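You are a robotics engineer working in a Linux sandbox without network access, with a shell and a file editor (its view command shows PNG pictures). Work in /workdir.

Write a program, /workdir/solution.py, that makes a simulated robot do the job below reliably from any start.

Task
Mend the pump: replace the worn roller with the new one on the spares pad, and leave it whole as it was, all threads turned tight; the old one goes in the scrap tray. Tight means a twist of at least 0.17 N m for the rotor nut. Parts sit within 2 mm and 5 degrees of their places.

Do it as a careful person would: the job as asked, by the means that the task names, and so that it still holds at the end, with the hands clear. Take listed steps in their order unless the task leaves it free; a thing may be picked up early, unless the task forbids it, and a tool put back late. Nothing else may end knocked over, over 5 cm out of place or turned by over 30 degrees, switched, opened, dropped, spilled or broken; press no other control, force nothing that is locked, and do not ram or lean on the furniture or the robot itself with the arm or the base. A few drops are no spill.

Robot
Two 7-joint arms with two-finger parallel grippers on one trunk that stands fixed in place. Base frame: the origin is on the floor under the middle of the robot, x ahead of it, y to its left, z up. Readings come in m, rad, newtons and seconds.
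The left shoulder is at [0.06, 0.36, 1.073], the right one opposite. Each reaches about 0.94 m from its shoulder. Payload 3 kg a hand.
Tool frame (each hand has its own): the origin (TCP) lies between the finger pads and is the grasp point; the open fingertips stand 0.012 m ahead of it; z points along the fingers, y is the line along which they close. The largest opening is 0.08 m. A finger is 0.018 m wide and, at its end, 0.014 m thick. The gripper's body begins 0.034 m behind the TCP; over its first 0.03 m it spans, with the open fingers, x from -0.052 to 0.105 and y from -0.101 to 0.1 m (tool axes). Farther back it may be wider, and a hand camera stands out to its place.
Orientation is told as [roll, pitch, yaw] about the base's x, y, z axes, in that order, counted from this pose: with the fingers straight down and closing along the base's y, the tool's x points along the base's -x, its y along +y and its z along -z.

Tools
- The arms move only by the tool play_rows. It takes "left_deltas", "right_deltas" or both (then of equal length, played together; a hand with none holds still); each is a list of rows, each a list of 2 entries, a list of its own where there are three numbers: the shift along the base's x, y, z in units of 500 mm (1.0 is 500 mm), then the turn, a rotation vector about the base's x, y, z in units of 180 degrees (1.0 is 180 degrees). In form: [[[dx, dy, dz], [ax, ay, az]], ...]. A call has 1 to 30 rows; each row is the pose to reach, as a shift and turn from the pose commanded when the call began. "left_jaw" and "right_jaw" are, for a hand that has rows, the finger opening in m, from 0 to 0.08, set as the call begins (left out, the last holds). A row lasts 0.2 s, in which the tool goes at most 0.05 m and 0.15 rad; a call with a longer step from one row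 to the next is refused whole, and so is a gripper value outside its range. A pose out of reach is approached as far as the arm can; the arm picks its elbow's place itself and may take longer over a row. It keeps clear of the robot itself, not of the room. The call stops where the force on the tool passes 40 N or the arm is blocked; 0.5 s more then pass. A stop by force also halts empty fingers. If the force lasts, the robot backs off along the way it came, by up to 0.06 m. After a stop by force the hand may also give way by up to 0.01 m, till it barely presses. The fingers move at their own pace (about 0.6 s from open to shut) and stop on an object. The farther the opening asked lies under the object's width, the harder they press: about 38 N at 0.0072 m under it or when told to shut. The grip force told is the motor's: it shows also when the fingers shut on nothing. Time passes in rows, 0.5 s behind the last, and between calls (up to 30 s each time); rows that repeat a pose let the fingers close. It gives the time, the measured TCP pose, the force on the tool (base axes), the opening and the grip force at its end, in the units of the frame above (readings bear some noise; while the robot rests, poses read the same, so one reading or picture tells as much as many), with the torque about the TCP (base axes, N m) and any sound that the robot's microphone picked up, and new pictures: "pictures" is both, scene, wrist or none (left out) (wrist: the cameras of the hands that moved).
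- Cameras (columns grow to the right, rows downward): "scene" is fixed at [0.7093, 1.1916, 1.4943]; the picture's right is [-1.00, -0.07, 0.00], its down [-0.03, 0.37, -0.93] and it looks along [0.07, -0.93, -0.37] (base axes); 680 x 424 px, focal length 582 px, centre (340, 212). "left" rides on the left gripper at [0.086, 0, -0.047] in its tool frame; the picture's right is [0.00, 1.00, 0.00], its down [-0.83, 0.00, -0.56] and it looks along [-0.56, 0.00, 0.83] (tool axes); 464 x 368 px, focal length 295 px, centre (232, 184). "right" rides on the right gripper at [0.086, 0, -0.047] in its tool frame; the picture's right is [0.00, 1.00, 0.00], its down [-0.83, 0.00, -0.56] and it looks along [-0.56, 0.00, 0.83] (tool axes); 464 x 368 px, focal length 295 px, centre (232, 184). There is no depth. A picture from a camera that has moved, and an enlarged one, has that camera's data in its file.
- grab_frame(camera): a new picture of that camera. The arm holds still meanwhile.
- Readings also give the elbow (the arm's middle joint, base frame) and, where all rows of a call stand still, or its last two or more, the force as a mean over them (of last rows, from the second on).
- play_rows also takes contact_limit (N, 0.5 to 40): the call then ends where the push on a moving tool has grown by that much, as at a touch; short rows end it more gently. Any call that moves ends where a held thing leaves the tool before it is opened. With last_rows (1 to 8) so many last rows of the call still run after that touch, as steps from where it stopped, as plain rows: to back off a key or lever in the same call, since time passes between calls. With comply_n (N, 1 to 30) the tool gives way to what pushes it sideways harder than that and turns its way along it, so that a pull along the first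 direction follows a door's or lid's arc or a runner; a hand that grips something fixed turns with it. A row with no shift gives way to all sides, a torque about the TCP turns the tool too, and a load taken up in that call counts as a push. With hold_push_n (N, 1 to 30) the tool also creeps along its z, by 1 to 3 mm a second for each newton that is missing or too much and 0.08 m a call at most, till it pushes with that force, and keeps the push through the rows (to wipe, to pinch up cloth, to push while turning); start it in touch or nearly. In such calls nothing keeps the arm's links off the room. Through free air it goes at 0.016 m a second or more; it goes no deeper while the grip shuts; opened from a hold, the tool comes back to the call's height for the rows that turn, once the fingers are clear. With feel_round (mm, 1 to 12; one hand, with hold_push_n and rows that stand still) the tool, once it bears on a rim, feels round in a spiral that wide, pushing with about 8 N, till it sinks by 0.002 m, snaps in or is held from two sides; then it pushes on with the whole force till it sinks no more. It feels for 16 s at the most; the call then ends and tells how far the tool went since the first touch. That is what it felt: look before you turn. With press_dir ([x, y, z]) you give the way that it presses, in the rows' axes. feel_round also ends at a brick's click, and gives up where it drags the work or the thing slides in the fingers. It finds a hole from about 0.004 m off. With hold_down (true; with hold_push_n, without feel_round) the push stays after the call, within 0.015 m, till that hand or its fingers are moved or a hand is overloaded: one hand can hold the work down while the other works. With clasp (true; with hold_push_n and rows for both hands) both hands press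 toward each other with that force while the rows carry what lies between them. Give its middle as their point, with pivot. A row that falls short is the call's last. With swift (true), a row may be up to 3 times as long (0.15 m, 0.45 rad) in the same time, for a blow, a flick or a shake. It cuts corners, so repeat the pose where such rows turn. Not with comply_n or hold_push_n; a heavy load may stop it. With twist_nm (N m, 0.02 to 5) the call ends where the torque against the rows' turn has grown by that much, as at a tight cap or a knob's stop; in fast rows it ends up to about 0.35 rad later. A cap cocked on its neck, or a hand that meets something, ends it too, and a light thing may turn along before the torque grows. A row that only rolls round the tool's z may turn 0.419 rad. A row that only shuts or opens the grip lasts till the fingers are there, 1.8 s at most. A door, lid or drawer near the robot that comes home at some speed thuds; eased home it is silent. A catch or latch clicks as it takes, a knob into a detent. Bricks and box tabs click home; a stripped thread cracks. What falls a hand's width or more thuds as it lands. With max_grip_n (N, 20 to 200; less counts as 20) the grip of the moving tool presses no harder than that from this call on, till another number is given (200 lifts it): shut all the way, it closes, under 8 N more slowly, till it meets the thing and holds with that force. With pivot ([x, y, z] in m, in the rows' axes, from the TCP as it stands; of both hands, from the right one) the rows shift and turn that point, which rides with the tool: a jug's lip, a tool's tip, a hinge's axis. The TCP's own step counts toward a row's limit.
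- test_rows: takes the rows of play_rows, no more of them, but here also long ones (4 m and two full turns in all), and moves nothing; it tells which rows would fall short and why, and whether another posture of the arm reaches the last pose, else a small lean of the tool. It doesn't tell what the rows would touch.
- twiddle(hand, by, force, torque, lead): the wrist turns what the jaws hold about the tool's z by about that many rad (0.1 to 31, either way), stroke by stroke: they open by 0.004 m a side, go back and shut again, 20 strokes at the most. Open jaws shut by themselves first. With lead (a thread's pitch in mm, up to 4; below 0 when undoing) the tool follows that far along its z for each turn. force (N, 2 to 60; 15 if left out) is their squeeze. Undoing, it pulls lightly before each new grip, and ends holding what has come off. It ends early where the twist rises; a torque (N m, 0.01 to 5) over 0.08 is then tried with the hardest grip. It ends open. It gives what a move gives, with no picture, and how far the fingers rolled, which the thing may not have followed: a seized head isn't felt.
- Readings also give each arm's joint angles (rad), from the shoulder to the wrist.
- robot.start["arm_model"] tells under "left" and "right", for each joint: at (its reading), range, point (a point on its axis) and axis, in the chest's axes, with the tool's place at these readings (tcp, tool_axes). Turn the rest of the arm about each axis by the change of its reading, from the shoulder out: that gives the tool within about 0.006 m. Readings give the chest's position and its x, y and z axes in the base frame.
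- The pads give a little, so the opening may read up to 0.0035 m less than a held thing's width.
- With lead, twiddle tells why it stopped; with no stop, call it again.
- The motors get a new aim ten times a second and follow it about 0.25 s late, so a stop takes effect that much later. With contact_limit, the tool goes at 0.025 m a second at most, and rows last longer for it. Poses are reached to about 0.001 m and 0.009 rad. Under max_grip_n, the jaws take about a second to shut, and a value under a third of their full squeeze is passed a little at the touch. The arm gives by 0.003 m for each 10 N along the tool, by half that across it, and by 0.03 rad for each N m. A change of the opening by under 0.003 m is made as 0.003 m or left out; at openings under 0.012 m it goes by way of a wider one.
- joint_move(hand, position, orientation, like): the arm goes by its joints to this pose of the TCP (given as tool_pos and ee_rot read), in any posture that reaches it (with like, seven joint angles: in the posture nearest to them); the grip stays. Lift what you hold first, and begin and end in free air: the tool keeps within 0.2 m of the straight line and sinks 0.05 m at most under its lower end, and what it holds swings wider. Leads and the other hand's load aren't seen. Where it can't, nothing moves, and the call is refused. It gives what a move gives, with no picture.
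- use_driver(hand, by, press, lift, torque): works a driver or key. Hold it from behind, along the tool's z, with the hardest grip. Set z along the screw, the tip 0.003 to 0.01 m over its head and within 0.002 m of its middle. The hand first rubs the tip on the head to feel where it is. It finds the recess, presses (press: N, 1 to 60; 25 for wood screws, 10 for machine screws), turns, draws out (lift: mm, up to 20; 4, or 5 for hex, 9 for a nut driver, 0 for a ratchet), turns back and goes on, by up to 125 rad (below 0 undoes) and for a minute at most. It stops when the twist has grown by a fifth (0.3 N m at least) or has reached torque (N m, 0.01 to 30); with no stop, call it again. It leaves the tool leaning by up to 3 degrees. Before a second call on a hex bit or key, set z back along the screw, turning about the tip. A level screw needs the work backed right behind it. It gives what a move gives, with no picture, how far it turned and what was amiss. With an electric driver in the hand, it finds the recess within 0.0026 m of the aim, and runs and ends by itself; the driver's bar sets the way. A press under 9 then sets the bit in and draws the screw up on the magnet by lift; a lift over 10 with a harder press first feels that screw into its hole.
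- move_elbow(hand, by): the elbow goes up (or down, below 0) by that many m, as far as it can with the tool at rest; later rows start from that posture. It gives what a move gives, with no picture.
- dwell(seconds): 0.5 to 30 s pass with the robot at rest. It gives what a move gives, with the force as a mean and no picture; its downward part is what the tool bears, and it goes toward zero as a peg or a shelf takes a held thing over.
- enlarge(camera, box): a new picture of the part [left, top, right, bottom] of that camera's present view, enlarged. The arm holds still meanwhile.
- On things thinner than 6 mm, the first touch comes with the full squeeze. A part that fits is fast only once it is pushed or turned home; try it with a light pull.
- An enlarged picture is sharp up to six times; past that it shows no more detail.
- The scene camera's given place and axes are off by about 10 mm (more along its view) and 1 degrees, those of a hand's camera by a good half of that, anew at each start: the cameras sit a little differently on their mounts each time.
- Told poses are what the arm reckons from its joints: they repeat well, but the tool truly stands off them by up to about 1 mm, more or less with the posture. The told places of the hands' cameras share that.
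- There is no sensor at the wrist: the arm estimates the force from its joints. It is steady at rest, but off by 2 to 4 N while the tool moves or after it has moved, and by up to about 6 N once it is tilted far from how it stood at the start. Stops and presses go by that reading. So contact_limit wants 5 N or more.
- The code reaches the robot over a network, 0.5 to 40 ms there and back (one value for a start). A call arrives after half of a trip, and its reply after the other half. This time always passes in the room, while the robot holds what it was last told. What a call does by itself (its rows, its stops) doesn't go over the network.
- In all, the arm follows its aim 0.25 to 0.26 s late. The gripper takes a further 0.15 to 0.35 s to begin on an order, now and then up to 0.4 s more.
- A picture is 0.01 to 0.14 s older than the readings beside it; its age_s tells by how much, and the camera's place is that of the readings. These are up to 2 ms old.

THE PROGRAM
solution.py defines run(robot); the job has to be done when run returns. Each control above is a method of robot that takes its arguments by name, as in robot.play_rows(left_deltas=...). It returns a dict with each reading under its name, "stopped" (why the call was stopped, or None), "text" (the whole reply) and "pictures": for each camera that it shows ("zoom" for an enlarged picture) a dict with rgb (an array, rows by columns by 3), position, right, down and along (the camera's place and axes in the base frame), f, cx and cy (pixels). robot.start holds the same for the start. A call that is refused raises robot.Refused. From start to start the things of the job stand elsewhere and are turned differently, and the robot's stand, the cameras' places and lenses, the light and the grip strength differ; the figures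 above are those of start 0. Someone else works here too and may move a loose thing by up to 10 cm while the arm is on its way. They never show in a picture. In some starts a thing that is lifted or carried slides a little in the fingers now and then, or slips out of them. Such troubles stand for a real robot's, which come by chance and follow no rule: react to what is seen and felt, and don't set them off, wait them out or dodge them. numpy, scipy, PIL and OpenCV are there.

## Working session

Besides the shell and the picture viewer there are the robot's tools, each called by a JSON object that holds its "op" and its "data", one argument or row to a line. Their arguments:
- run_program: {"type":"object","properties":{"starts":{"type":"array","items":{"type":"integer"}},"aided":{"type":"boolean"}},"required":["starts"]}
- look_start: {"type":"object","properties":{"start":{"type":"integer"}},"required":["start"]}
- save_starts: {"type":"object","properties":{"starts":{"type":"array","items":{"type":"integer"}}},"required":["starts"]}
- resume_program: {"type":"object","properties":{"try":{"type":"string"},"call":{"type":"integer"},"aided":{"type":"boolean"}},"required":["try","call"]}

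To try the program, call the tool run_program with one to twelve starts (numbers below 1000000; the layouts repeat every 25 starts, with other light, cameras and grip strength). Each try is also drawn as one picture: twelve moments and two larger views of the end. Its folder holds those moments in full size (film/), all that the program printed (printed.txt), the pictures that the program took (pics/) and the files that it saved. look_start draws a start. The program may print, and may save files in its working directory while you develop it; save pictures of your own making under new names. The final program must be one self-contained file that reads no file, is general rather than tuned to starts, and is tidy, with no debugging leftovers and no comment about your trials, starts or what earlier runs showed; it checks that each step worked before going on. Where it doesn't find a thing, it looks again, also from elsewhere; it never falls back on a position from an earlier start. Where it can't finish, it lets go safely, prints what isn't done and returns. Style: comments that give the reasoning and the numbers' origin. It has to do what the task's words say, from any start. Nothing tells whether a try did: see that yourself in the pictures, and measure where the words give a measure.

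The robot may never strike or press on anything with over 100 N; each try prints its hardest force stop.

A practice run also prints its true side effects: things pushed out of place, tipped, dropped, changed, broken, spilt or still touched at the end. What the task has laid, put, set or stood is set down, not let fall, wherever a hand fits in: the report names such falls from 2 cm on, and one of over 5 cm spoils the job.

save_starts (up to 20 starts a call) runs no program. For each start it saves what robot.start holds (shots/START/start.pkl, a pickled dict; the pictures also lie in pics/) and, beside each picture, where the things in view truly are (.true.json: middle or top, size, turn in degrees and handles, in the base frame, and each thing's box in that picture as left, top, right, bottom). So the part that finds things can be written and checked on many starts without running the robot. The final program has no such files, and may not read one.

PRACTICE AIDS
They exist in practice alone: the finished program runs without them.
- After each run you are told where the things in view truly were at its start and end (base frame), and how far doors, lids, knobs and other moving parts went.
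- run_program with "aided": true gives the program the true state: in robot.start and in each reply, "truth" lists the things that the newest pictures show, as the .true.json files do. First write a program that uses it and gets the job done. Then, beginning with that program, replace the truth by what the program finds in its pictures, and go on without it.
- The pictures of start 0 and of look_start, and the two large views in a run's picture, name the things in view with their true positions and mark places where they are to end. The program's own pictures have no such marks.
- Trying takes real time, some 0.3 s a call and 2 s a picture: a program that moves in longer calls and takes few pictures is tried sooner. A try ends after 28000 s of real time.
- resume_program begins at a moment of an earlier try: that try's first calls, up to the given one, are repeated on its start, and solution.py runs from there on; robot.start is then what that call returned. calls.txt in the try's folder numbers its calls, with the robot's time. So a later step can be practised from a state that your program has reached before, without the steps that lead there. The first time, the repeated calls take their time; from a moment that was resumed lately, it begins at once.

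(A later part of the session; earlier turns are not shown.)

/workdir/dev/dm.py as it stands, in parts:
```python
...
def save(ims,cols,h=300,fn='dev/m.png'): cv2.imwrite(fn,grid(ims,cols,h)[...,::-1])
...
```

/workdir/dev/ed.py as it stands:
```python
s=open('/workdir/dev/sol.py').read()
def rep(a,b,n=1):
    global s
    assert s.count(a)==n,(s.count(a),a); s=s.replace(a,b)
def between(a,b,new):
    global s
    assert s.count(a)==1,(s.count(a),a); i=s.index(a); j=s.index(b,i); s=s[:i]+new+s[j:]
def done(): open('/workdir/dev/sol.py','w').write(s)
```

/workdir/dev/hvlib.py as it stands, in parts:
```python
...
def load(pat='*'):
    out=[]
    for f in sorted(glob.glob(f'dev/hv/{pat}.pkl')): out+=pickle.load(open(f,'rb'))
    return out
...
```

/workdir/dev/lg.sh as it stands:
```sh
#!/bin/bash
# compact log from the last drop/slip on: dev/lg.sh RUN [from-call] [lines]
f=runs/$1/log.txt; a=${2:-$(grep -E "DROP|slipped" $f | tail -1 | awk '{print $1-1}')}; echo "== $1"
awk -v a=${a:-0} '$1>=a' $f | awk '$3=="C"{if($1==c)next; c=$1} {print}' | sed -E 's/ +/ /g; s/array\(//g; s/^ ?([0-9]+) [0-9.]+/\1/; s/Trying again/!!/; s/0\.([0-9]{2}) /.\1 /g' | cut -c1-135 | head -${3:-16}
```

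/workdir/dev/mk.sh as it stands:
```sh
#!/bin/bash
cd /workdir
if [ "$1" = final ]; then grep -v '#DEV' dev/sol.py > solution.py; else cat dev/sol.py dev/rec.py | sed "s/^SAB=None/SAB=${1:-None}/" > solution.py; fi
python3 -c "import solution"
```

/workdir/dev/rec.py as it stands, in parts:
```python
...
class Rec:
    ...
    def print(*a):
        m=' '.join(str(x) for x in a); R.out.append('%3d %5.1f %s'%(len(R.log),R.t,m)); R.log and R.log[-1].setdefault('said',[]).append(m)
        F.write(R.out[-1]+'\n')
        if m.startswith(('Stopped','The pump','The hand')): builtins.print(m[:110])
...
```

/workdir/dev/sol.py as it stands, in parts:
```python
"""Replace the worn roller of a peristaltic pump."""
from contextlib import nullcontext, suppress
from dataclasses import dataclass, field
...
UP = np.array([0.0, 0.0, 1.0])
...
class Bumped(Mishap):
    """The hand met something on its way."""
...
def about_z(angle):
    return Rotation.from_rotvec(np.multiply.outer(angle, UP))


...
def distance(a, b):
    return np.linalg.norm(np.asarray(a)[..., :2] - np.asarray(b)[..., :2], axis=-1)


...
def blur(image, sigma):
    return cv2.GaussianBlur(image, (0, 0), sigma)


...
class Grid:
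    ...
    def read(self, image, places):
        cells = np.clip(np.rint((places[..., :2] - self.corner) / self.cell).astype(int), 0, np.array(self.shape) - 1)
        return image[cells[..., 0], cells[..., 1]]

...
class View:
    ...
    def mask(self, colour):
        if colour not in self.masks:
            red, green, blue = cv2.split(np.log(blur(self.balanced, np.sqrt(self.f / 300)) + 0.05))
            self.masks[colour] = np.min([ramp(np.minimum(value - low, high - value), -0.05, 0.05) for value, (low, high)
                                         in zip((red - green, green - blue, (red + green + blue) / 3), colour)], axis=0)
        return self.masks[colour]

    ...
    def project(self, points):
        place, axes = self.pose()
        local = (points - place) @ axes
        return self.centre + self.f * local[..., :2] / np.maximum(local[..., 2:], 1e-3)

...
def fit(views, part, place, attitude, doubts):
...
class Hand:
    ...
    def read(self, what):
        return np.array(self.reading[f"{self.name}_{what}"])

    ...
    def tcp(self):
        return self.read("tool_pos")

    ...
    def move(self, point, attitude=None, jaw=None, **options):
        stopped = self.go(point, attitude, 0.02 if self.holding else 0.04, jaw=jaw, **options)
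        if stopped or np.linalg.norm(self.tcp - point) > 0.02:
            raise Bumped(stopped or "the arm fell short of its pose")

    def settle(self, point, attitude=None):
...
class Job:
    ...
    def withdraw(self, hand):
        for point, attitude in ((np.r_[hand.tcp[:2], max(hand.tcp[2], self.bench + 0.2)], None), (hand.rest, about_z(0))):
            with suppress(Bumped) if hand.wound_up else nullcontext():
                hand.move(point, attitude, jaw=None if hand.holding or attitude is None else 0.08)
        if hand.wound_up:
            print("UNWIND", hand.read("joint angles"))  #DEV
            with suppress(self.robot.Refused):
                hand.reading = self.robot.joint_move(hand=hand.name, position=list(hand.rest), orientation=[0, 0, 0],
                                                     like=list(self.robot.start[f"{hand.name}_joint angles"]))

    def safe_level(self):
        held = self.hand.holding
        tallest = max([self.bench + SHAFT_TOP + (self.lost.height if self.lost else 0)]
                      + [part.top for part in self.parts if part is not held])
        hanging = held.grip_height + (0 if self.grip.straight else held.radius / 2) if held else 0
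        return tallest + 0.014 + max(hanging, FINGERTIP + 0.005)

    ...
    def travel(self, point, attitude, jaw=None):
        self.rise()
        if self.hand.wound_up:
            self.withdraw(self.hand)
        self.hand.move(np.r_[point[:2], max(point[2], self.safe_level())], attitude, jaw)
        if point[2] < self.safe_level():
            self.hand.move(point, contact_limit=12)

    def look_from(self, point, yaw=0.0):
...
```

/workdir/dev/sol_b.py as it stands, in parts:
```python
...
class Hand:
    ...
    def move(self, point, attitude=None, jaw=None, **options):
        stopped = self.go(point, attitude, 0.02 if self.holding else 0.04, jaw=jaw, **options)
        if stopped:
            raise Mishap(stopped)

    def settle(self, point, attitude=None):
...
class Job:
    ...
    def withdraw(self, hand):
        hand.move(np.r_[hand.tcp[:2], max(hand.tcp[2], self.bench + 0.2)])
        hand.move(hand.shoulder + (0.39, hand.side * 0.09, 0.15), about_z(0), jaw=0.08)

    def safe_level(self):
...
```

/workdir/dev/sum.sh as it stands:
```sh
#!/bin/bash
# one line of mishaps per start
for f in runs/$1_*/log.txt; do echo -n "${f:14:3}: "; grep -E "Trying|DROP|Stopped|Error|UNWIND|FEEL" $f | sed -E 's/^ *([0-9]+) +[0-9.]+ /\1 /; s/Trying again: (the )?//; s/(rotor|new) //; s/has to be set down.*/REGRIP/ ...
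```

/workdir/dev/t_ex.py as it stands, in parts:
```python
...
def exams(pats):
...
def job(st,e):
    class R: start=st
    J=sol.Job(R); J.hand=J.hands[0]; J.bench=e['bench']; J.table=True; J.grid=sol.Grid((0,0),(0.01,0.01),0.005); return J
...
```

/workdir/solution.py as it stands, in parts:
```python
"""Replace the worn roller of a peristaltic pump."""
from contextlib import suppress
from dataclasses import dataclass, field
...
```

```bash
cd /workdir; cat > /tmp/e.py <<'E'
exec(open('/workdir/dev/ed.py').read())
rep("""        if stopped or np.linalg.norm(self.tcp - point) > 0.02:
            raise Bumped(stopped or "the arm fell short of its pose")
""","""        if stopped:
            raise Bumped(stopped)
""")
rep("""        for point, attitude in ((np.r_[hand.tcp[:2], max(hand.tcp[2], self.bench + 0.2)], None), (hand.rest, about_z(0))):
            with suppress(Bumped) if hand.wound_up else nullcontext():
                hand.move(point, attitude, jaw=None if hand.holding or attitude is None else 0.08)
""","""        hand.move(np.r_[hand.tcp[:2], max(hand.tcp[2], self.bench + 0.2)])
        hand.move(hand.rest, about_z(0), jaw=None if hand.holding else 0.08)
""")
rep("from contextlib import nullcontext, suppress","from contextlib import suppress")
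rep("""        self.hand.move(np.r_[point[:2], max(point[2], self.safe_level())], attitude, jaw)
""","""        self.hand.move(np.r_[point[:2], max(point[2], self.safe_level())], attitude, jaw)
        if distance(self.hand.tcp, point) > 0.02:
            raise Bumped("the arm fell short of its pose")
""")
done()
E
python3 /tmp/e.py; dev/mk.sh
```

```text
(no output)
```

{"op": "run_program", "data": {
  "starts": [179,183,191,192,193,194,195,196,197,198,199,200],
  "aided": true
}}

```text
start 179: the program ran to its end; ended at 601 s after 350 calls; force stops 0; side effects: none; picture: runs/031_start179/film.png
truly, at the start (base frame, m): roller middle [0.767, -0.006, 0.947], turned -90.0 degrees; roller middle [0.767, -0.054, 0.947], turned -90.0 degrees; roller middle [0.747, -0.146, 0.884], turned 105.0 degrees; rotor plate middle [0.746, -0.03, 0.969], turned -90.0 degrees; rotor nut middle [0.753, -0.03, 0.984], turned -90.0 degrees; pump guard middle [0.753, -0.03, 0.972], turned -90.0 degrees; worn roller middle [0.725, -0.03, 0.947], turned -90.0 degrees; scrap top [0.718, -0.23, 0.874], turned -90.0 degrees; scrap tray middle [0.718, -0.23, 0.882], turned -90.0 degrees; spares pad middle [0.708, 0.15, 0.871], turned -90.0 degrees
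truly, at the end (base frame, m): roller middle [0.767, -0.006, 0.947], turned -90.0 degrees; roller middle [0.767, -0.054, 0.947], turned -90.0 degrees; roller middle [0.725, -0.03, 0.947], turned 26.0 degrees; rotor plate middle [0.746, -0.03, 0.969], turned -90.0 degrees; rotor nut middle [0.753, -0.03, 0.984], turned 166.0 degrees; pump guard middle [0.753, -0.03, 0.972], turned -90.0 degrees; worn roller middle [0.719, -0.229, 0.888], turned -100.0 degrees; scrap top [0.718, -0.23, 0.874], turned -90.0 degrees
truly, parts that move: right lab cupboard door turns from 0 (shut) to 108 (open) degrees: 0 at the start, 0 to 0 on the way, 0 at the end
The pump is mended.

start 183: the program ran to its end; ended at 587 s after 349 calls; force stops 0; side effects: none; picture: runs/031_start183/film.png
truly, at the start (base frame, m): roller middle [0.717, -0.056, 0.947], turned -90.0 degrees; roller middle [0.717, -0.104, 0.947], turned -90.0 degrees; roller middle [0.584, -0.061, 0.884], turned -66.0 degrees; rotor plate middle [0.696, -0.08, 0.969], turned -90.0 degrees; rotor nut middle [0.703, -0.08, 0.984], turned -90.0 degrees; pump guard middle [0.703, -0.08, 0.972], turned -90.0 degrees; worn roller middle [0.675, -0.08, 0.947], turned -90.0 degrees; scrap top [0.668, -0.28, 0.874], turned -90.0 degrees; scrap tray middle [0.668, -0.28, 0.882], turned -90.0 degrees; spares pad middle [0.658, 0.1, 0.871], turned -90.0 degrees
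truly, at the end (base frame, m): roller middle [0.716, -0.056, 0.947], turned -90.0 degrees; roller middle [0.716, -0.104, 0.947], turned -90.0 degrees; roller middle [0.675, -0.08, 0.947], turned -66.0 degrees; rotor plate middle [0.695, -0.08, 0.969], turned -90.0 degrees; rotor nut middle [0.703, -0.08, 0.984], turned 146.0 degrees; pump guard middle [0.703, -0.08, 0.972], turned -89.0 degrees; worn roller middle [0.668, -0.282, 0.888], turned -88.0 degrees; scrap top [0.669, -0.28, 0.874], turned -90.0 degrees; scrap tray middle [0.669, -0.28, 0.882], turned -90.0 degrees
truly, parts that move: right lab cupboard door turns from 0 (shut) to 108 (open) degrees: 0 at the start, 0 to 0 on the way, 0 at the end; left lab cupboard door turns from 0 (shut) to 108 (open) degrees: 0 at the start, 0 to 0 on the way, 0 at the end
The pump is mended.

start 191: the program ran to its end; ended at 593 s after 362 calls; force stops 0; side effects: none; picture: runs/031_start191/film.png
truly, at the start (base frame, m): roller middle [0.717, 0.044, 0.947], turned -90.0 degrees; roller middle [0.717, -0.004, 0.947], turned -90.0 degrees; roller middle [0.825, 0.15, 0.884], turned 96.0 degrees; rotor plate middle [0.696, 0.02, 0.969], turned -90.0 degrees; rotor nut middle [0.703, 0.02, 0.984], turned -90.0 degrees; pump guard middle [0.703, 0.02, 0.972], turned -90.0 degrees; worn roller middle [0.675, 0.02, 0.947], turned -90.0 degrees; scrap top [0.668, -0.18, 0.874], turned -90.0 degrees; scrap tray middle [0.668, -0.18, 0.882], turned -90.0 degrees; peristaltic pump middle [0.695, 0.02, 0.93], turned -90.0 degrees
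truly, at the end (base frame, m): roller middle [0.717, 0.044, 0.947], turned -90.0 degrees; roller middle [0.675, 0.02, 0.947], turned 118.0 degrees; rotor plate middle [0.695, 0.02, 0.969], turned -90.0 degrees; rotor nut middle [0.703, 0.02, 0.984], turned 160.0 degrees; pump guard middle [0.703, 0.02, 0.972], turned -90.0 degrees; worn roller middle [0.67, -0.179, 0.888], turned -90.0 degrees; scrap top [0.669, -0.18, 0.874], turned -90.0 degrees
truly, parts that move: left lab cupboard door turns from 0 (shut) to 108 (open) degrees: 0 at the start, 0 to 0 on the way, 0 at the end; right lab cupboard door turns from 0 (shut) to 108 (open) degrees: 0 at the start, 0 to 0 on the way, 0 at the end
The pump is mended.

start 192: the program ran to its end; ended at 594 s after 357 calls; force stops 0; side effects: none; picture: runs/031_start192/film.png
truly, at the start (base frame, m): roller middle [0.717, 0.044, 0.947], turned -90.0 degrees; roller middle [0.717, -0.004, 0.947], turned -90.0 degrees; roller middle [0.737, 0.264, 0.884], turned 170.0 degrees; rotor plate middle [0.696, 0.02, 0.969], turned -90.0 degrees; rotor nut middle [0.703, 0.02, 0.984], turned -90.0 degrees; pump guard middle [0.703, 0.02, 0.972], turned -90.0 degrees; worn roller middle [0.675, 0.02, 0.947], turned -90.0 degrees; scrap top [0.668, -0.18, 0.874], turned -90.0 degrees; scrap tray middle [0.668, -0.18, 0.882], turned -90.0 degrees; peristaltic pump middle [0.695, 0.02, 0.93], turned -90.0 degrees; spares pad middle [0.658, 0.2, 0.871], turned -90.0 degrees
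truly, at the end (base frame, m): roller middle [0.717, 0.044, 0.947], turned -90.0 degrees; roller middle [0.675, 0.02, 0.947], turned 78.0 degrees; rotor plate middle [0.696, 0.02, 0.969], turned -90.0 degrees; rotor nut middle [0.703, 0.02, 0.984], turned 173.0 degrees; pump guard middle [0.703, 0.02, 0.972], turned -91.0 degrees; worn roller middle [0.669, -0.18, 0.888], turned -88.0 degrees; scrap top [0.668, -0.18, 0.874], turned -90.0 degrees
truly, parts that move: left lab cupboard door turns from 0 (shut) to 108 (open) degrees: 0 at the start, 0 to 0 on the way, 0 at the end; right lab cupboard door turns from 0 (shut) to 108 (open) degrees: 0 at the start, 0 to 0 on the way, 0 at the end
The pump is mended.

start 193: the program ran to its end; ended at 630 s after 369 calls; force stops 0; side effects: none; picture: runs/031_start193/film.png
truly, at the start (base frame, m): roller middle [0.817, 0.144, 0.947], turned -90.0 degrees; roller middle [0.817, 0.096, 0.947], turned -90.0 degrees; roller middle [0.7, 0.225, 0.884], turned -161.0 degrees; rotor plate middle [0.796, 0.12, 0.969], turned -90.0 degrees; rotor nut middle [0.803, 0.12, 0.984], turned -90.0 degrees; pump guard middle [0.803, 0.12, 0.972], turned -90.0 degrees; worn roller middle [0.775, 0.12, 0.947], turned -90.0 degrees; scrap top [0.768, -0.08, 0.874], turned -90.0 degrees
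truly, at the end (base frame, m): roller middle [0.817, 0.144, 0.947], turned -90.0 degrees; roller middle [0.816, 0.096, 0.947], turned -90.0 degrees; roller middle [0.774, 0.12, 0.947], turned -151.0 degrees; rotor plate middle [0.795, 0.12, 0.969], turned -90.0 degrees; rotor nut middle [0.803, 0.12, 0.984], turned 174.0 degrees; pump guard middle [0.803, 0.12, 0.972], turned -90.0 degrees; worn roller middle [0.774, -0.079, 0.888], turned -90.0 degrees; scrap top [0.768, -0.08, 0.874], turned -90.0 degrees
truly, parts that move: left lab cupboard door turns from 0 (shut) to 108 (open) degrees: 0 at the start, 0 to 0 on the way, 0 at the end; right lab cupboard door turns from 0 (shut) to 108 (open) degrees: 0 at the start, 0 to 0 on the way, 0 at the end
The pump is mended.

start 194: the program ran to its end; ended at 663 s after 395 calls; force stops 0; side effects: none; picture: runs/031_start194/film.png
truly, at the start (base frame, m): roller middle [0.767, 0.044, 0.947], turned -90.0 degrees; roller middle [0.767, -0.004, 0.947], turned -90.0 degrees; roller middle [0.651, 0.125, 0.884], turned 158.0 degrees; rotor plate middle [0.746, 0.02, 0.969], turned -90.0 degrees; rotor nut middle [0.753, 0.02, 0.984], turned -90.0 degrees; pump guard middle [0.753, 0.02, 0.972], turned -90.0 degrees; worn roller middle [0.725, 0.02, 0.947], turned -90.0 degrees; scrap top [0.718, -0.18, 0.874], turned -90.0 degrees; spares pad middle [0.708, 0.2, 0.871], turned -90.0 degrees; scrap tray middle [0.718, -0.18, 0.882], turned -90.0 degrees; peristaltic pump middle [0.745, 0.02, 0.93], turned -90.0 degrees
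truly, at the end (base frame, m): roller middle [0.767, 0.044, 0.947], turned -90.0 degrees; roller middle [0.725, 0.02, 0.947], turned 167.0 degrees; rotor plate middle [0.746, 0.02, 0.969], turned -90.0 degrees; rotor nut middle [0.753, 0.02, 0.984], turned 148.0 degrees; pump guard middle [0.753, 0.02, 0.972], turned -90.0 degrees; worn roller middle [0.724, -0.183, 0.888], turned -111.0 degrees; scrap top [0.718, -0.18, 0.874], turned -90.0 degrees
truly, parts that move: left lab cupboard door turns from 0 (shut) to 108 (open) degrees: 0 at the start, 0 to 0 on the way, 0 at the end; right lab cupboard door turns from 0 (shut) to 108 (open) degrees: 0 at the start, 0 to 0 on the way, 0 at the end
The pump is mended.

start 195: the program ran to its end; ended at 572 s after 341 calls; force stops 0; side effects: none; picture: runs/031_start195/film.png
truly, at the start (base frame, m): roller middle [0.717, 0.094, 0.947], turned -90.0 degrees; roller middle [0.717, 0.046, 0.947], turned -90.0 degrees; roller middle [0.734, 0.206, 0.884], turned -14.0 degrees; rotor plate middle [0.696, 0.07, 0.969], turned -90.0 degrees; rotor nut middle [0.703, 0.07, 0.984], turned -90.0 degrees; pump guard middle [0.703, 0.07, 0.972], turned -90.0 degrees; worn roller middle [0.675, 0.07, 0.947], turned -90.0 degrees; scrap top [0.668, -0.13, 0.874], turned -90.0 degrees; scrap tray middle [0.668, -0.13, 0.882], turned -90.0 degrees
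truly, at the end (base frame, m): roller middle [0.716, 0.094, 0.947], turned -90.0 degrees; roller middle [0.717, 0.046, 0.947], turned -90.0 degrees; roller middle [0.675, 0.07, 0.947], turned 67.0 degrees; rotor plate middle [0.695, 0.07, 0.969], turned -90.0 degrees; rotor nut middle [0.703, 0.07, 0.984], turned 165.0 degrees; pump guard middle [0.703, 0.07, 0.972], turned -90.0 degrees; worn roller middle [0.67, -0.129, 0.888], turned -90.0 degrees; scrap top [0.668, -0.13, 0.874], turned -90.0 degrees
truly, parts that move: left lab cupboard door turns from 0 (shut) to 108 (open) degrees: 0 at the start, 0 to 0 on the way, 0 at the end; right lab cupboard door turns from 0 (shut) to 108 (open) degrees: 0 at the start, 0 to 0 on the way, 0 at the end
The pump is mended.

start 196: the program ran to its end; ended at 668 s after 395 calls; force stops 0; side effects: none; picture: runs/031_start196/film.png
truly, at the start (base frame, m): roller middle [0.717, 0.094, 0.947], turned -90.0 degrees; roller middle [0.717, 0.046, 0.947], turned -90.0 degrees; roller middle [0.698, 0.314, 0.884], turned -107.0 degrees; rotor plate middle [0.696, 0.07, 0.969], turned -90.0 degrees; rotor nut middle [0.703, 0.07, 0.984], turned -90.0 degrees; pump guard middle [0.703, 0.07, 0.972], turned -90.0 degrees; worn roller middle [0.675, 0.07, 0.947], turned -90.0 degrees; scrap top [0.668, -0.13, 0.874], turned -90.0 degrees; spares pad middle [0.658, 0.25, 0.871], turned -90.0 degrees; scrap tray middle [0.668, -0.13, 0.882], turned -90.0 degrees
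truly, at the end (base frame, m): roller middle [0.717, 0.094, 0.947], turned -90.0 degrees; roller middle [0.675, 0.07, 0.947], turned 164.0 degrees; rotor plate middle [0.696, 0.07, 0.969], turned -90.0 degrees; rotor nut middle [0.703, 0.07, 0.984], turned 167.0 degrees; pump guard middle [0.703, 0.07, 0.972], turned -90.0 degrees; worn roller middle [0.67, -0.129, 0.888], turned -68.0 degrees; scrap top [0.669, -0.13, 0.874], turned -90.0 degrees
truly, parts that move: left lab cupboard door turns from 0 (shut) to 108 (open) degrees: 0 at the start, 0 to 0 on the way, 0 at the end; right lab cupboard door turns from 0 (shut) to 108 (open) degrees: 0 at the start, 0 to 0 on the way, 0 at the end
The pump is mended.

start 197: the program ran to its end; ended at 438 s after 262 calls; force stops 0; side effects: none; picture: runs/031_start197/film.png
truly, at the start (base frame, m): roller middle [0.817, 0.144, 0.947], turned -90.0 degrees; roller middle [0.817, 0.096, 0.947], turned -90.0 degrees; roller middle [0.83, 0.359, 0.884], turned 130.0 degrees; rotor plate middle [0.796, 0.12, 0.969], turned -90.0 degrees; rotor nut middle [0.803, 0.12, 0.984], turned -90.0 degrees; pump guard middle [0.803, 0.12, 0.972], turned -90.0 degrees; worn roller middle [0.775, 0.12, 0.947], turned -90.0 degrees; scrap top [0.768, -0.08, 0.874], turned -90.0 degrees; scrap tray middle [0.768, -0.08, 0.882], turned -90.0 degrees
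truly, at the end (base frame, m): roller middle [0.817, 0.144, 0.947], turned -90.0 degrees; roller middle [0.817, 0.096, 0.947], turned -90.0 degrees; roller middle [0.83, 0.359, 0.884], turned 130.0 degrees; rotor plate middle [0.848, 0.255, 0.878], turned -180.0 degrees; rotor nut middle [0.764, 0.298, 0.88], turned 98.0 degrees; pump guard middle [0.763, 0.492, 0.922], turned -94.0 degrees; worn roller middle [0.771, -0.079, 0.888], turned -89.0 degrees; scrap top [0.769, -0.08, 0.874], turned -90.0 degrees
truly, parts that move: left lab cupboard door turns from 0 (shut) to 108 (open) degrees: 0 at the start, 0 to 0 on the way, 0 at the end; right lab cupboard door turns from 0 (shut) to 108 (open) degrees: 0 at the start, 0 to 0 on the way, 0 at the end
Stopped: the worn roller is not to be found. Not done: put the worn roller in the scrap tray; fit the new roll

start 198: the program ran to its end; ended at 613 s after 381 calls; force stops 0; side effects: none; picture: runs/031_start198/film.png
truly, at the start (base frame, m): roller middle [0.717, 0.144, 0.947], turned -90.0 degrees; roller middle [0.717, 0.096, 0.947], turned -90.0 degrees; roller middle [0.733, 0.246, 0.884], turned -133.0 degrees; rotor plate middle [0.696, 0.12, 0.969], turned -90.0 degrees; rotor nut middle [0.703, 0.12, 0.984], turned -90.0 degrees; pump guard middle [0.703, 0.12, 0.972], turned -90.0 degrees; worn roller middle [0.675, 0.12, 0.947], turned -90.0 degrees; scrap top [0.668, -0.08, 0.874], turned -90.0 degrees; scrap tray middle [0.668, -0.08, 0.882], turned -90.0 degrees; spares pad middle [0.658, 0.3, 0.871], turned -90.0 degrees; peristaltic pump middle [0.695, 0.12, 0.93], turned -90.0 degrees
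truly, at the end (base frame, m): roller middle [0.717, 0.144, 0.947], turned -90.0 degrees; roller middle [0.717, 0.096, 0.947], turned -90.0 degrees; roller middle [0.675, 0.12, 0.947], turned -44.0 degrees; rotor plate middle [0.696, 0.12, 0.969], turned -90.0 degrees; rotor nut middle [0.703, 0.12, 0.984], turned 166.0 degrees; pump guard middle [0.703, 0.12, 0.972], turned -90.0 degrees; worn roller middle [0.671, -0.081, 0.888], turned -90.0 degrees; scrap top [0.668, -0.08, 0.874], turned -90.0 degrees; spares pad middle [0.658, 0.3, 0.871], turned -90.0 degrees
truly, parts that move: left lab cupboard door turns from 0 (shut) to 108 (open) degrees: 0 at the start, 0 to 0 on the way, 0 at the end; right lab cupboard door turns from 0 (shut) to 108 (open) degrees: 0 at the start, 0 to 0 on the way, 0 at the end
The pump is mended.

start 199: the program ran to its end; ended at 613 s after 365 calls; force stops 0; side effects: none; picture: runs/031_start199/film.png
truly, at the start (base frame, m): roller middle [0.717, 0.044, 0.947], turned -90.0 degrees; roller middle [0.717, -0.004, 0.947], turned -90.0 degrees; roller middle [0.773, 0.141, 0.884], turned 175.0 degrees; rotor plate middle [0.696, 0.02, 0.969], turned -90.0 degrees; rotor nut middle [0.703, 0.02, 0.984], turned -90.0 degrees; pump guard middle [0.703, 0.02, 0.972], turned -90.0 degrees; worn roller middle [0.675, 0.02, 0.947], turned -90.0 degrees; scrap top [0.668, -0.18, 0.874], turned -90.0 degrees; spares pad middle [0.658, 0.2, 0.871], turned -90.0 degrees; peristaltic pump middle [0.695, 0.02, 0.93], turned -90.0 degrees; scrap tray middle [0.668, -0.18, 0.882], turned -90.0 degrees
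truly, at the end (base frame, m): roller middle [0.716, 0.044, 0.947], turned -90.0 degrees; roller middle [0.675, 0.02, 0.947], turned -95.0 degrees; rotor plate middle [0.695, 0.02, 0.969], turned -90.0 degrees; rotor nut middle [0.703, 0.02, 0.984], turned 163.0 degrees; pump guard middle [0.703, 0.02, 0.972], turned -89.0 degrees; worn roller middle [0.67, -0.179, 0.888], turned -91.0 degrees; scrap top [0.668, -0.18, 0.874], turned -90.0 degrees
truly, parts that move: left lab cupboard door turns from 0 (shut) to 108 (open) degrees: 0 at the start, 0 to 0 on the way, 0 at the end; right lab cupboard door turns from 0 (shut) to 108 (open) degrees: 0 at the start, 0 to 0 on the way, 0 at the end
The pump is mended.

start 200: the program ran to its end; ended at 712 s after 428 calls; force stops 0; side effects: none; picture: runs/031_start200/film.png
truly, at the start (base frame, m): roller middle [0.817, 0.144, 0.947], turned -90.0 degrees; roller middle [0.817, 0.096, 0.947], turned -90.0 degrees; roller middle [0.851, 0.29, 0.884], turned 70.0 degrees; rotor plate middle [0.796, 0.12, 0.969], turned -90.0 degrees; rotor nut middle [0.803, 0.12, 0.984], turned -90.0 degrees; pump guard middle [0.803, 0.12, 0.972], turned -90.0 degrees; worn roller middle [0.775, 0.12, 0.947], turned -90.0 degrees; scrap top [0.768, -0.08, 0.874], turned -90.0 degrees; spares pad middle [0.758, 0.3, 0.871], turned -90.0 degrees; scrap tray middle [0.768, -0.08, 0.882], turned -90.0 degrees
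truly, at the end (base frame, m): roller middle [0.817, 0.144, 0.947], turned -90.0 degrees; roller middle [0.817, 0.096, 0.947], turned -90.0 degrees; roller middle [0.775, 0.12, 0.947], turned 42.0 degrees; rotor plate middle [0.795, 0.12, 0.969], turned -90.0 degrees; rotor nut middle [0.803, 0.12, 0.984], turned 176.0 degrees; pump guard middle [0.881, 0.507, 0.922], turned -90.0 degrees; worn roller middle [0.773, -0.079, 0.888], turned -91.0 degrees; scrap top [0.768, -0.08, 0.874], turned -90.0 degrees
truly, parts that move: left lab cupboard door turns from 0 (shut) to 108 (open) degrees: 0 at the start, 0 to 0 on the way, 0 at the end; right lab cupboard door turns from 0 (shut) to 108 (open) degrees: 0 at the start, 0 to 0 on the way, 0 at the end
Stopped: the guard is not to be found. Not done: refit the guard.
```

```bash
cd /workdir; dev/sum.sh 031; dev/lg.sh 031_start197 140 24; grep -n "guard" runs/031_start200/log.txt | cut -c1-170 | head -30
```

```text
179: 
183: 
191: 
192: 
193: 340 guard MOVED;
194: 188 FEEL stopped in row 8 (left hand): it sank and;235 nut MOVED;262 nut REGRIP;
195: 
196: 206 plate SLIP;
197: 171 worn roller is not in the scrap tray;199 worn roller is not in the scrap tray;260 Stopped: the worn roller is not to be found. N;
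198: 47 guard SLIP;
199: 
200: 426 Stopped: the guard is not to be found. Not don;
== 031_start197
146 M rotor [0.8028 0.1206 0.9338] d[-1.4 -0.6] yaw -0.010 q0.89
148 W [ .58 -.01 -0. ]
151 M worn roller [0.775 0.1204 0.9338] d[ 0.2 -0.5] yaw -0.010 q0.83
156 P worn roller [ 0.766 -0.077 0.903] [ 0. -10. 0.] cost .35 0.35
171 E worn roller 30:18 41:17 45:16 48:20 37:12 35:18 False
171 true [0.771, -0.078, 0.888] tilt 0 yaw -89.0 REJECTED
171 !!: the worn roller is not in the scrap tray.
179 E worn roller 57:22 62:23 50:18 50:19 54:21 50:22 ([ 0.7697, -0.0757, 0.8888]), [0., 0., 1.]))
179 true [0.771, -0.078, 0.888] tilt 0 yaw -89.0 ok
179 P worn roller [ .77 -0.076 0.902] [0. 0. 0.] cost .28 0.28
182 M worn roller [ 0.7681 -0.0749 0.8748] d[-1.6 0.9] yaw 0.000 q0.74
186 P worn roller [ 0.768 -0.079 0.902] [0. 0. 0.] cost .00 0.00
199 E worn roller 41:17 39:18 37:13 36:10 48:12 50:13 False
199 true [0.771, -0.079, 0.888] tilt 0 yaw -89.0 REJECTED
199 !!: the worn roller is not in the scrap tray.
207 E worn roller 40:18 37:17 42:15 39:15 43:17 38:18 False
207 true [0.771, -0.079, 0.888] tilt 0 yaw -89.0 REJECTED
214 C worn roller [ 0.769 -0.077 0.871] 0.42
218 E worn roller 47:17 49:17 25:13 33:10 48:12 44:12 False
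218 true [0.771, -0.079, 0.888] tilt 0 yaw -89.0 REJECTED
224 E worn roller 0:8 0:10 0:11 0:10 0:12 0:12 False
224 true [0.771, -0.079, 0.888] tilt 0 yaw -89.0 REJECTED
238 C worn roller [ 0.769 -0.076 0.871] 0.41
252 C worn roller [ 0.769 -0.076 0.871] 0.41
1: 30  41.0 M guard [0.8022 0.1202 0.92  ] d[2.2 0.2] yaw 0.000 q0.87
2: 33  49.3 G guard 1.0243 None
6: 34  50.1 P guard [0.76  0.46  0.967] [0. 0. 0.] cost 0.34 0.34
9: 36  59.0 M guard [0.8028 0.1199 0.9203] d[ 0.6 -0.3] yaw 0.000 q0.74
10: 38  64.3 M guard [0.8028 0.1199 0.9203] d[ 0. -0.] yaw 0.000 q0.78
12: 40  65.9 M guard [0.8026 0.1202 0.9203] d[-0.1  0.3] yaw 0.000 q0.77
13: 47  75.9 P guard [0.827 0.494 0.967] [0. 0. 0.] cost 0.67 0.67
14: 47  75.9 P guard [0.827 0.494 0.967] [0. 0. 0.] cost 0.00 0.00
60:337 570.8 E guard 31:3 44:6 False
62:344 578.5 C guard [0.874 0.504 0.87 ] 0.30
63:344 578.5 C guard [0.654 0.482 0.885] 0.25
64:344 578.5 C guard [0.934 0.575 0.885] 0.23
65:344 578.5 C guard [0.679 0.334 0.885] 0.18
66:344 578.5 C guard [0.751 0.557 0.87 ] 0.18
67:348 583.5 E guard 14:19 14:19 False
69:352 590.4 E guard 0:5 0:3 False
71:356 597.9 E guard 0:2 0:6 False
73:360 605.2 E guard 0:8 0:8 False
75:364 612.0 E guard 0:7 0:8 False
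77:368 618.9 E guard 39:17 39:16 False
79:372 625.9 E guard 0:1 13:6 False
81:390 650.5 C guard [0.654 0.482 0.885] 0.46
82:390 650.5 C guard [0.75  0.173 0.885] 0.40
83:390 650.5 C guard [0.934 0.575 0.885] 0.39
84:390 650.5 C guard [0.876 0.506 0.87 ] 0.37
85:390 650.5 C guard [0.681 0.33  0.885] 0.34
86:394 656.4 E guard 37:10 36:11 False
88:414 686.3 C guard [ 0.631 -0.105  0.87 ] 0.59
89:414 686.3 C guard [ 0.718 -0.338  0.885] 0.53
90:414 686.3 C guard [0.654 0.482 0.885] 0.46
```

```bash
cd /workdir; cat dev/t_v3.py; python3 dev/t_v3.py 031_197:171 031_197:199 031_200:348 2>&1 | tail -5
```

```text
"""overlay the logged result of an examine: python3 dev/t_v3.py 027_178:189 ..."""
import sys,re; sys.path.insert(0,'dev')
from t_ex import *
from scipy.spatial.transform import Rotation as Ro
want=[w.split(':') for w in sys.argv[1:]]; ims=[]
for r,i,e,V,st in exams(sorted({'%s_*%s'%tuple(w[0].split('_')) for w in want})):
    if [r,str(i)] not in want: continue
    J=job(st,e); p=[x for x in J.parts+[J.rotor] if x.name==e['name']][0]
    line=[l for l in open('runs/%s_start%s/log.txt'%tuple(r.split('_'))) if re.match(r' *%d +\S+ E '%i,l)][0]
    n=np.array(re.findall(r'-?\d+\.\d*',line[line.find('array'):]),float)
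    for v in V:
        im=np.ascontiguousarray(np.clip(v.rgb*1.3,0,255).astype('u1'))
        if 'array' in line:
            p.put(n[:3],Ro.align_vectors(n[3:],sol.UP)[0])
            for x,y in v.project(p.place+p.attitude.apply(p.rims[p.rims[:,0,12]==0][...,:3].reshape(-1,3))): cv2.circle(im,(int(x),int(y)),1,(255,0,0),-1)
        ims.append(im)
dm.save(ims,6,200)
```

View /workdir/dev/m.png

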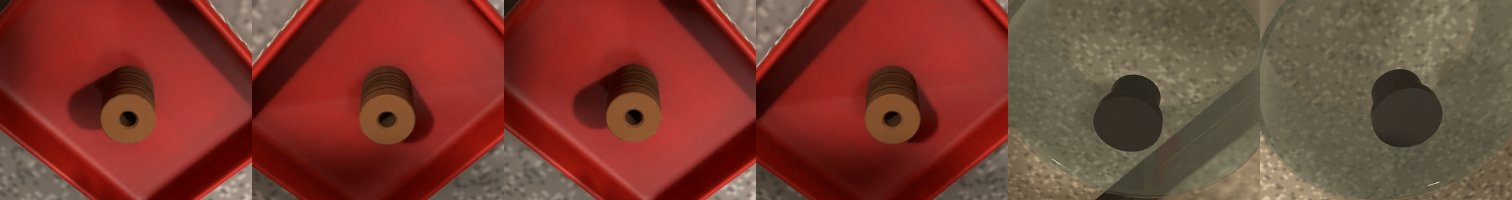

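```bash
cd /workdir; cat dev/t_ex.py; cat > dev/t_one.py <<'E'
"""per-view fit + mask of a logged examine: python3 dev/t_one.py 031_197:171 ..."""
import sys,re; sys.path.insert(0,'dev')
from t_ex import *
from sol import fit,about_z,UP
want=[w.split(':') for w in sys.argv[1:]]; ims=[]
for r,i,e,V,st in exams(sorted({'%s_*%s'%tuple(w[0].split('_')) for w in want})):
    if [r,str(i)] not in want: continue
    J=job(st,e); p=[x for x in J.parts+[J.rotor] if x.name==e['name']][0]
    place=e['guess'][0].copy(); place[2]=e['bench']+e['floor']
    print(r,i,e['name'],'truth',e['truth'] and e['truth'][0]['centre'],'mount',np.round(V[0].camera.mount*1000,1),V[0].camera.white)
    for v in V:
        f=fit([v],p,place,about_z(0),(0.016,0.016,0,0,0,0)); 
        x,y=np.int32(v.project(f.place+UP*p.height+(0.7*min(p.radius,0.012),0,0))); b=np.log(sol.blur(v.balanced,2)+0.05)[y,x]
        print('  ',round(f.match,2),np.round(f.place,4),'chroma',np.round([b[0]-b[1],b[1]-b[2],b.mean()],2))
        ims+=[np.clip(v.rgb*1.3,0,255).astype('u1'),np.uint8(np.dstack([v.mask(p.colour)*255]*3))]
dm.save(ims,4,200)
E
python3 dev/t_one.py 031_197:171 031_200:348
```

```text
"""re-run recognise offline on recorded examines, from guesses near the truth and from the recorded guesses"""
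import sys,pickle,glob,time,numpy as np,cv2; sys.path.insert(0,'dev')
import sol,dm,hvlib
from hvlib import bright,dots
def exams(pats):
    for p in pats:
        for r in sorted(glob.glob('runs/'+p)):
            if not os.path.exists(r+'/data.pkl'): continue
            L=pickle.load(open(r+'/data.pkl','rb')); st=L['start']; L=L['log']
            for i,l in enumerate(L):
                if 'exam' in l:
                    V=[]
                    for z in [x for x in L[i-5:i+1] if x['call']=='enlarge'][-2:]:
                        c=sol.Camera(); c.mount=z['mount']; c.white=z['white']; v=sol.View(z['rep']['pictures']['zoom'],c); v.rgb=z['rep']['pictures']['zoom']['rgb']; V.append(v)
                    yield r[5:8]+'_'+r[-3:],i+1,l['exam'],V,st
def job(st,e):
    class R: start=st
    J=sol.Job(R); J.hand=J.hands[0]; J.bench=e['bench']; J.table=True; J.grid=sol.Grid((0,0),(0.01,0.01),0.005); return J
import os; ONLY=os.environ.get('ONLY','')
if __name__=='__main__':
    sol.print=lambda *a:None; ims=[]; seen=set()
    for a in sys.argv[2:]: k,v=a.split('='); setattr(sol,k,float(v))
    for r,i,e,V,st in exams(sys.argv[1].split(',')):
        J=job(st,e); p=[x for x in J.parts+[J.rotor] if x.name==e['name']][0]; p.place,p.attitude=e['guess']
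        T=min(e['truth'],key=lambda t:np.linalg.norm(t['centre']-p.middle)) if e['truth'] else None
        d=np.abs(T['centre']-p.middle).max() if T else 9
        key=(r,p.name,T and tuple(np.round(T['centre'],2)),round(d,2))
        if (r,p.name,T and T['tilt']) in seen and d>0.02: continue
        seen.add((r,p.name,T and T['tilt']))
        if key in seen or p is J.rotor or d>0.12 or ONLY not in p.name: continue
        seen.add(key)
        fl=0.12 if T and T['foot_top_z'][0]>0.88 else 0
        J.heights=lambda _,planned=0:np.full((2,2),fl if fl else min(e['floor'],0.004),np.float32)
        t0=time.time(); ok=J.recognise(p,V)
        print(r,i,p.name[-6:],'off %.0f'%(d*1000) if T else 'none',T and 'tilt %d'%T['tilt'],' '.join(J.last_log),ok and T and (np.round((p.middle-T['centre'])*1000).tolist(),round(np.degrees(np.arccos(np.clip(p.axis[2],-1,1))))),'%.0fs'%(time.time()-t0))
031_197 171 worn roller truth [0.771, -0.078, 0.888] mount [ 3.7 -0.7  4.6  8.5 -2.3 -4.2] [56. 49. 40.]
   0.92 [ 0.7685 -0.076   0.8748] chroma [0.34 0.36 0.31]
   0.94 [ 0.7709 -0.0757  0.8748] chroma [0.34 0.37 0.27]
031_200 348 guard truth [0.881, 0.507, 0.922] mount [ 3.4  2.4 11.2  6.6  6.9 -2.2] [64. 56. 43.]
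   0.14 [0.8796 0.5063 0.8703] chroma [-0.01 -0.05 -0.37]
   0.14 [0.8803 0.5065 0.8703] chroma [-0.01 -0.07 -0.27]
```

View /workdir/dev/m.png

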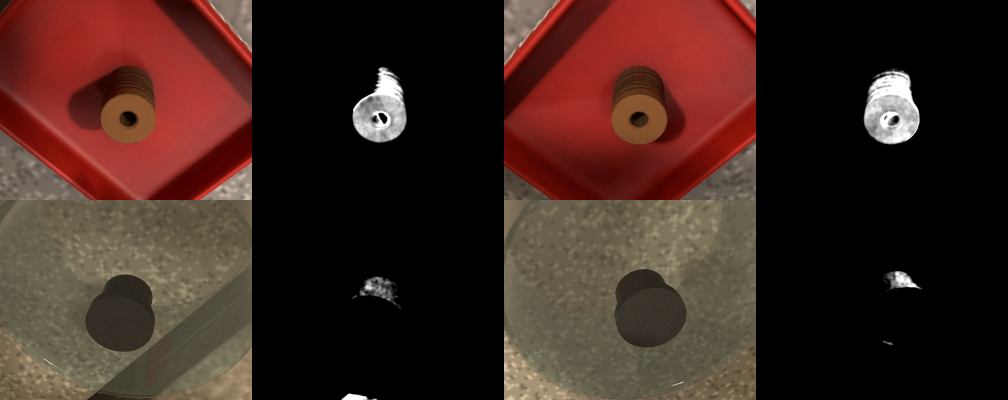

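```bash
cd /workdir; grep -h " true \[" runs/03[01]_*/log.txt runs/02[67]_*/log.txt | grep -v tilt | sed -E 's/.*\[//; s/\]//' | awk '{printf "%.1f ", sqrt($1*$1+$2*$2)}'; echo; cat dev/t_dis.py; cat > dev/t_w.py <<'E'
import sys,pickle,glob,numpy as np
W={}
for f in sorted(glob.glob('runs/02[6-9]_*/data.pkl')+glob.glob('runs/03*/data.pkl')):
    D=pickle.load(open(f,'rb')); out=[]
    for h in('left','right'):
        ims=[l['rep']['pictures'][h]['rgb'][:249] for l in D['log'][:30] if l['call']=='grab_frame' and l['args']['camera']==h][-6:]
        a=np.median(D['start']['pictures'][h]['rgb'][:249],axis=(0,1)); b=np.median(np.float32(ims),axis=(0,1,2)); W[f[5:17],h]=b
        r=np.log(a/b); out.append([r[0]-r[1],r[1]-r[2],r.mean(),b.mean()])
    if np.abs(np.array(out)[:,2]).max()>0.25 or np.abs(np.array(out)[:,:2]).max()>0.05: print(f[5:17],np.round(out,2).tolist())
pickle.dump(W,open('/tmp/W.pk','wb'))
E
python3 dev/t_w.py
```

```text
0.9 0.2 0.2 1.9 1.7 2.4 0.7 0.9 0.8 0.6 0.6 1.0 0.8 1.0 0.8 1.6 0.5 0.4 1.9 0.5 1.3 0.6 1.6 1.1 2.0 0.2 0.6 0.6 0.0 0.7 0.7 0.1 0.1 0.7 0.6 0.4 0.6 0.6 0.5 0.3 0.4 0.9 0.7 0.2 0.6 0.5 0.2 0.9 0.6 0.6 0.6 0.4 0.9 1.0 1.1 1.0 1.0 0.2 
import sys,pickle,glob,numpy as np; sys.path.insert(0,'dev')
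import sol
sol.print=lambda *a:None
for r in sorted(glob.glob('runs/'+sys.argv[1]+'/data.pkl')):
    D=pickle.load(open(r,'rb')); L=D['log']
    class R: start=D['start']
    J=sol.Job(R); o=[]
    M={}
    for l in L:
        if l['call']=='enlarge': M.setdefault(l['args']['camera'],[]).append(l['mount'])
    tr=[s[5:] for l in L for s in l.get('said',[]) if s.startswith('true')]
    for i,l in enumerate(L):
        if 'exam' in l and l['exam']['truth'] and l['exam']['ok']:
            e=l['exam']; T=e['truth'][0]; p=[x for x in J.parts if x.name==e['name']]
            if not p or T['tilt']>2: continue
            p=p[0]; said=[s for s in l['said'] if s.startswith('E ')][0]
            import re; mid=np.array(re.findall(r'-?\d+\.\d*',said.split('array')[1])[:3],float); mid[2]=T['centre'][2]
            Z=[x for x in L[i-5:i+1] if x['call']=='enlarge'][-2:]; cam=Z[0]['args']['camera']; res=[]
            for m in (Z[0]['mount'],M[cam][1 if cam==L[[x['call'] for x in L].index('enlarge')]['args']['camera'] else 0]):
                P=[]
                for z in Z:
                    c=sol.Camera(); c.mount=m; c.white=z['white']; v=sol.View(z['rep']['pictures']['zoom'],c)
                    P.append(sol.fit([v],p,mid-sol.UP*p.height/2,sol.about_z(0),(0.008,0.008,0,0,0,1.05*p.keyed)).place)
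                res.append(np.linalg.norm(P[0]-P[1])*1000)
            o.append('%s%s %.1f/%.1f'%(cam[0].upper(),e['name'].split()[-1][:2],*res))
    print(r[-12:-9],*tr,'|',*o[:6])
026_start155 [[0.02, -0.02, 0.02, 88.0], [-0.06, 0.06, -0.26, 93.33]]
026_start159 [[0.03, -0.04, 0.06, 76.0], [-0.12, 0.04, -0.29, 79.67]]
026_start163 [[0.03, -0.05, -0.31, 80.33], [-0.08, 0.05, -0.17, 71.33]]
026_start164 [[-0.0, 0.02, -0.17, 84.0], [-0.08, 0.06, -0.35, 93.67]]
026_start165 [[0.02, -0.04, 0.02, 81.0], [-0.07, -0.01, 0.07, 79.67]]
026_start166 [[0.01, -0.03, -0.02, 87.67], [-0.06, -0.01, 0.07, 80.33]]
026_start167 [[0.04, -0.01, 0.07, 85.67], [-0.09, 0.04, -0.23, 80.0]]
026_start168 [[-0.01, -0.0, -0.28, 89.33], [-0.06, 0.09, -0.56, 79.0]]
026_start169 [[0.06, -0.05, 0.05, 75.67], [-0.1, 0.06, -0.29, 75.0]]
026_start170 [[0.05, -0.04, -0.07, 84.67], [-0.03, 0.03, -0.16, 79.0]]
027_start164 [[-0.01, 0.02, -0.17, 84.33], [-0.08, 0.06, -0.35, 93.67]]
027_start167 [[0.04, -0.02, 0.04, 88.33], [-0.09, 0.04, -0.23, 80.0]]
027_start172 [[0.0, 0.0, -0.24, 90.33], [-0.05, 0.03, -0.35, 84.67]]
027_start173 [[0.0, -0.02, -0.29, 96.33], [-0.04, 0.07, -0.28, 97.67]]
027_start174 [[0.06, -0.03, -0.12, 83.67], [-0.02, 0.06, -0.33, 69.67]]
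027_start175 [[0.02, 0.02, -0.4, 83.67], [-0.08, 0.07, -0.43, 71.67]]
027_start176 [[0.01, -0.0, -0.2, 78.33], [-0.08, 0.02, -0.21, 83.0]]
027_start177 [[0.02, -0.03, -0.28, 93.33], [-0.08, 0.09, -0.5, 85.33]]
027_start179 [[0.05, -0.04, -0.05, 99.67], [-0.08, 0.06, -0.21, 76.67]]
027_start180 [[0.01, 0.0, -0.22, 76.67], [-0.08, 0.07, -0.39, 82.67]]
027_start181 [[0.03, -0.02, -0.27, 65.0], [-0.09, 0.08, -0.46, 71.67]]
030_start175 [[0.02, 0.02, -0.4, 83.67], [-0.09, 0.07, -0.43, 72.0]]
030_start179 [[0.05, -0.05, -0.04, 98.67], [-0.07, 0.05, -0.15, 72.0]]
030_start182 [[0.02, 0.0, -0.1, 98.33], [-0.08, 0.03, -0.2, 82.0]]
030_start184 [[0.03, -0.01, -0.04, 89.0], [-0.03, 0.03, -0.31, 92.0]]
030_start185 [[0.05, 0.01, 0.13, 59.67], [-0.14, 0.04, -0.18, 82.33]]
030_start186 [[-0.01, -0.02, -0.28, 83.33], [-0.03, 0.04, -0.21, 66.67]]
030_start187 [[0.03, -0.02, -0.17, 90.67], [-0.09, 0.05, -0.27, 78.0]]
030_start188 [[0.07, -0.08, 0.17, 74.67], [-0.1, 0.0, -0.05, 68.0]]
030_start189 [[0.01, -0.01, -0.24, 88.0], [-0.05, 0.01, 0.06, 89.67]]
031_start179 [[0.05, -0.04, -0.05, 99.67], [-0.08, 0.06, -0.21, 76.67]]
031_start191 [[0.02, -0.02, -0.12, 75.67], [-0.08, 0.04, -0.19, 81.0]]
031_start192 [[0.03, 0.0, 0.12, 70.0], [-0.08, 0.03, -0.1, 78.0]]
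031_start193 [[0.0, -0.02, -0.34, 85.67], [-0.1, 0.05, -0.26, 92.33]]
031_start194 [[0.02, -0.01, -0.34, 102.0], [-0.11, 0.05, -0.19, 90.0]]
031_start195 [[0.03, -0.0, -0.42, 106.33], [-0.02, 0.03, -0.26, 85.0]]
031_start196 [[0.04, -0.02, 0.06, 111.67], [-0.11, 0.04, -0.37, 105.0]]
031_start197 [[-0.01, 0.02, -0.28, 78.33], [-0.06, 0.1, -0.52, 82.0]]
031_start199 [[-0.0, -0.04, 0.1, 82.33], [-0.08, 0.06, -0.33, 78.0]]
031_start200 [[0.02, 0.0, -0.39, 80.0], [-0.05, 0.07, -0.37, 73.0]]
```

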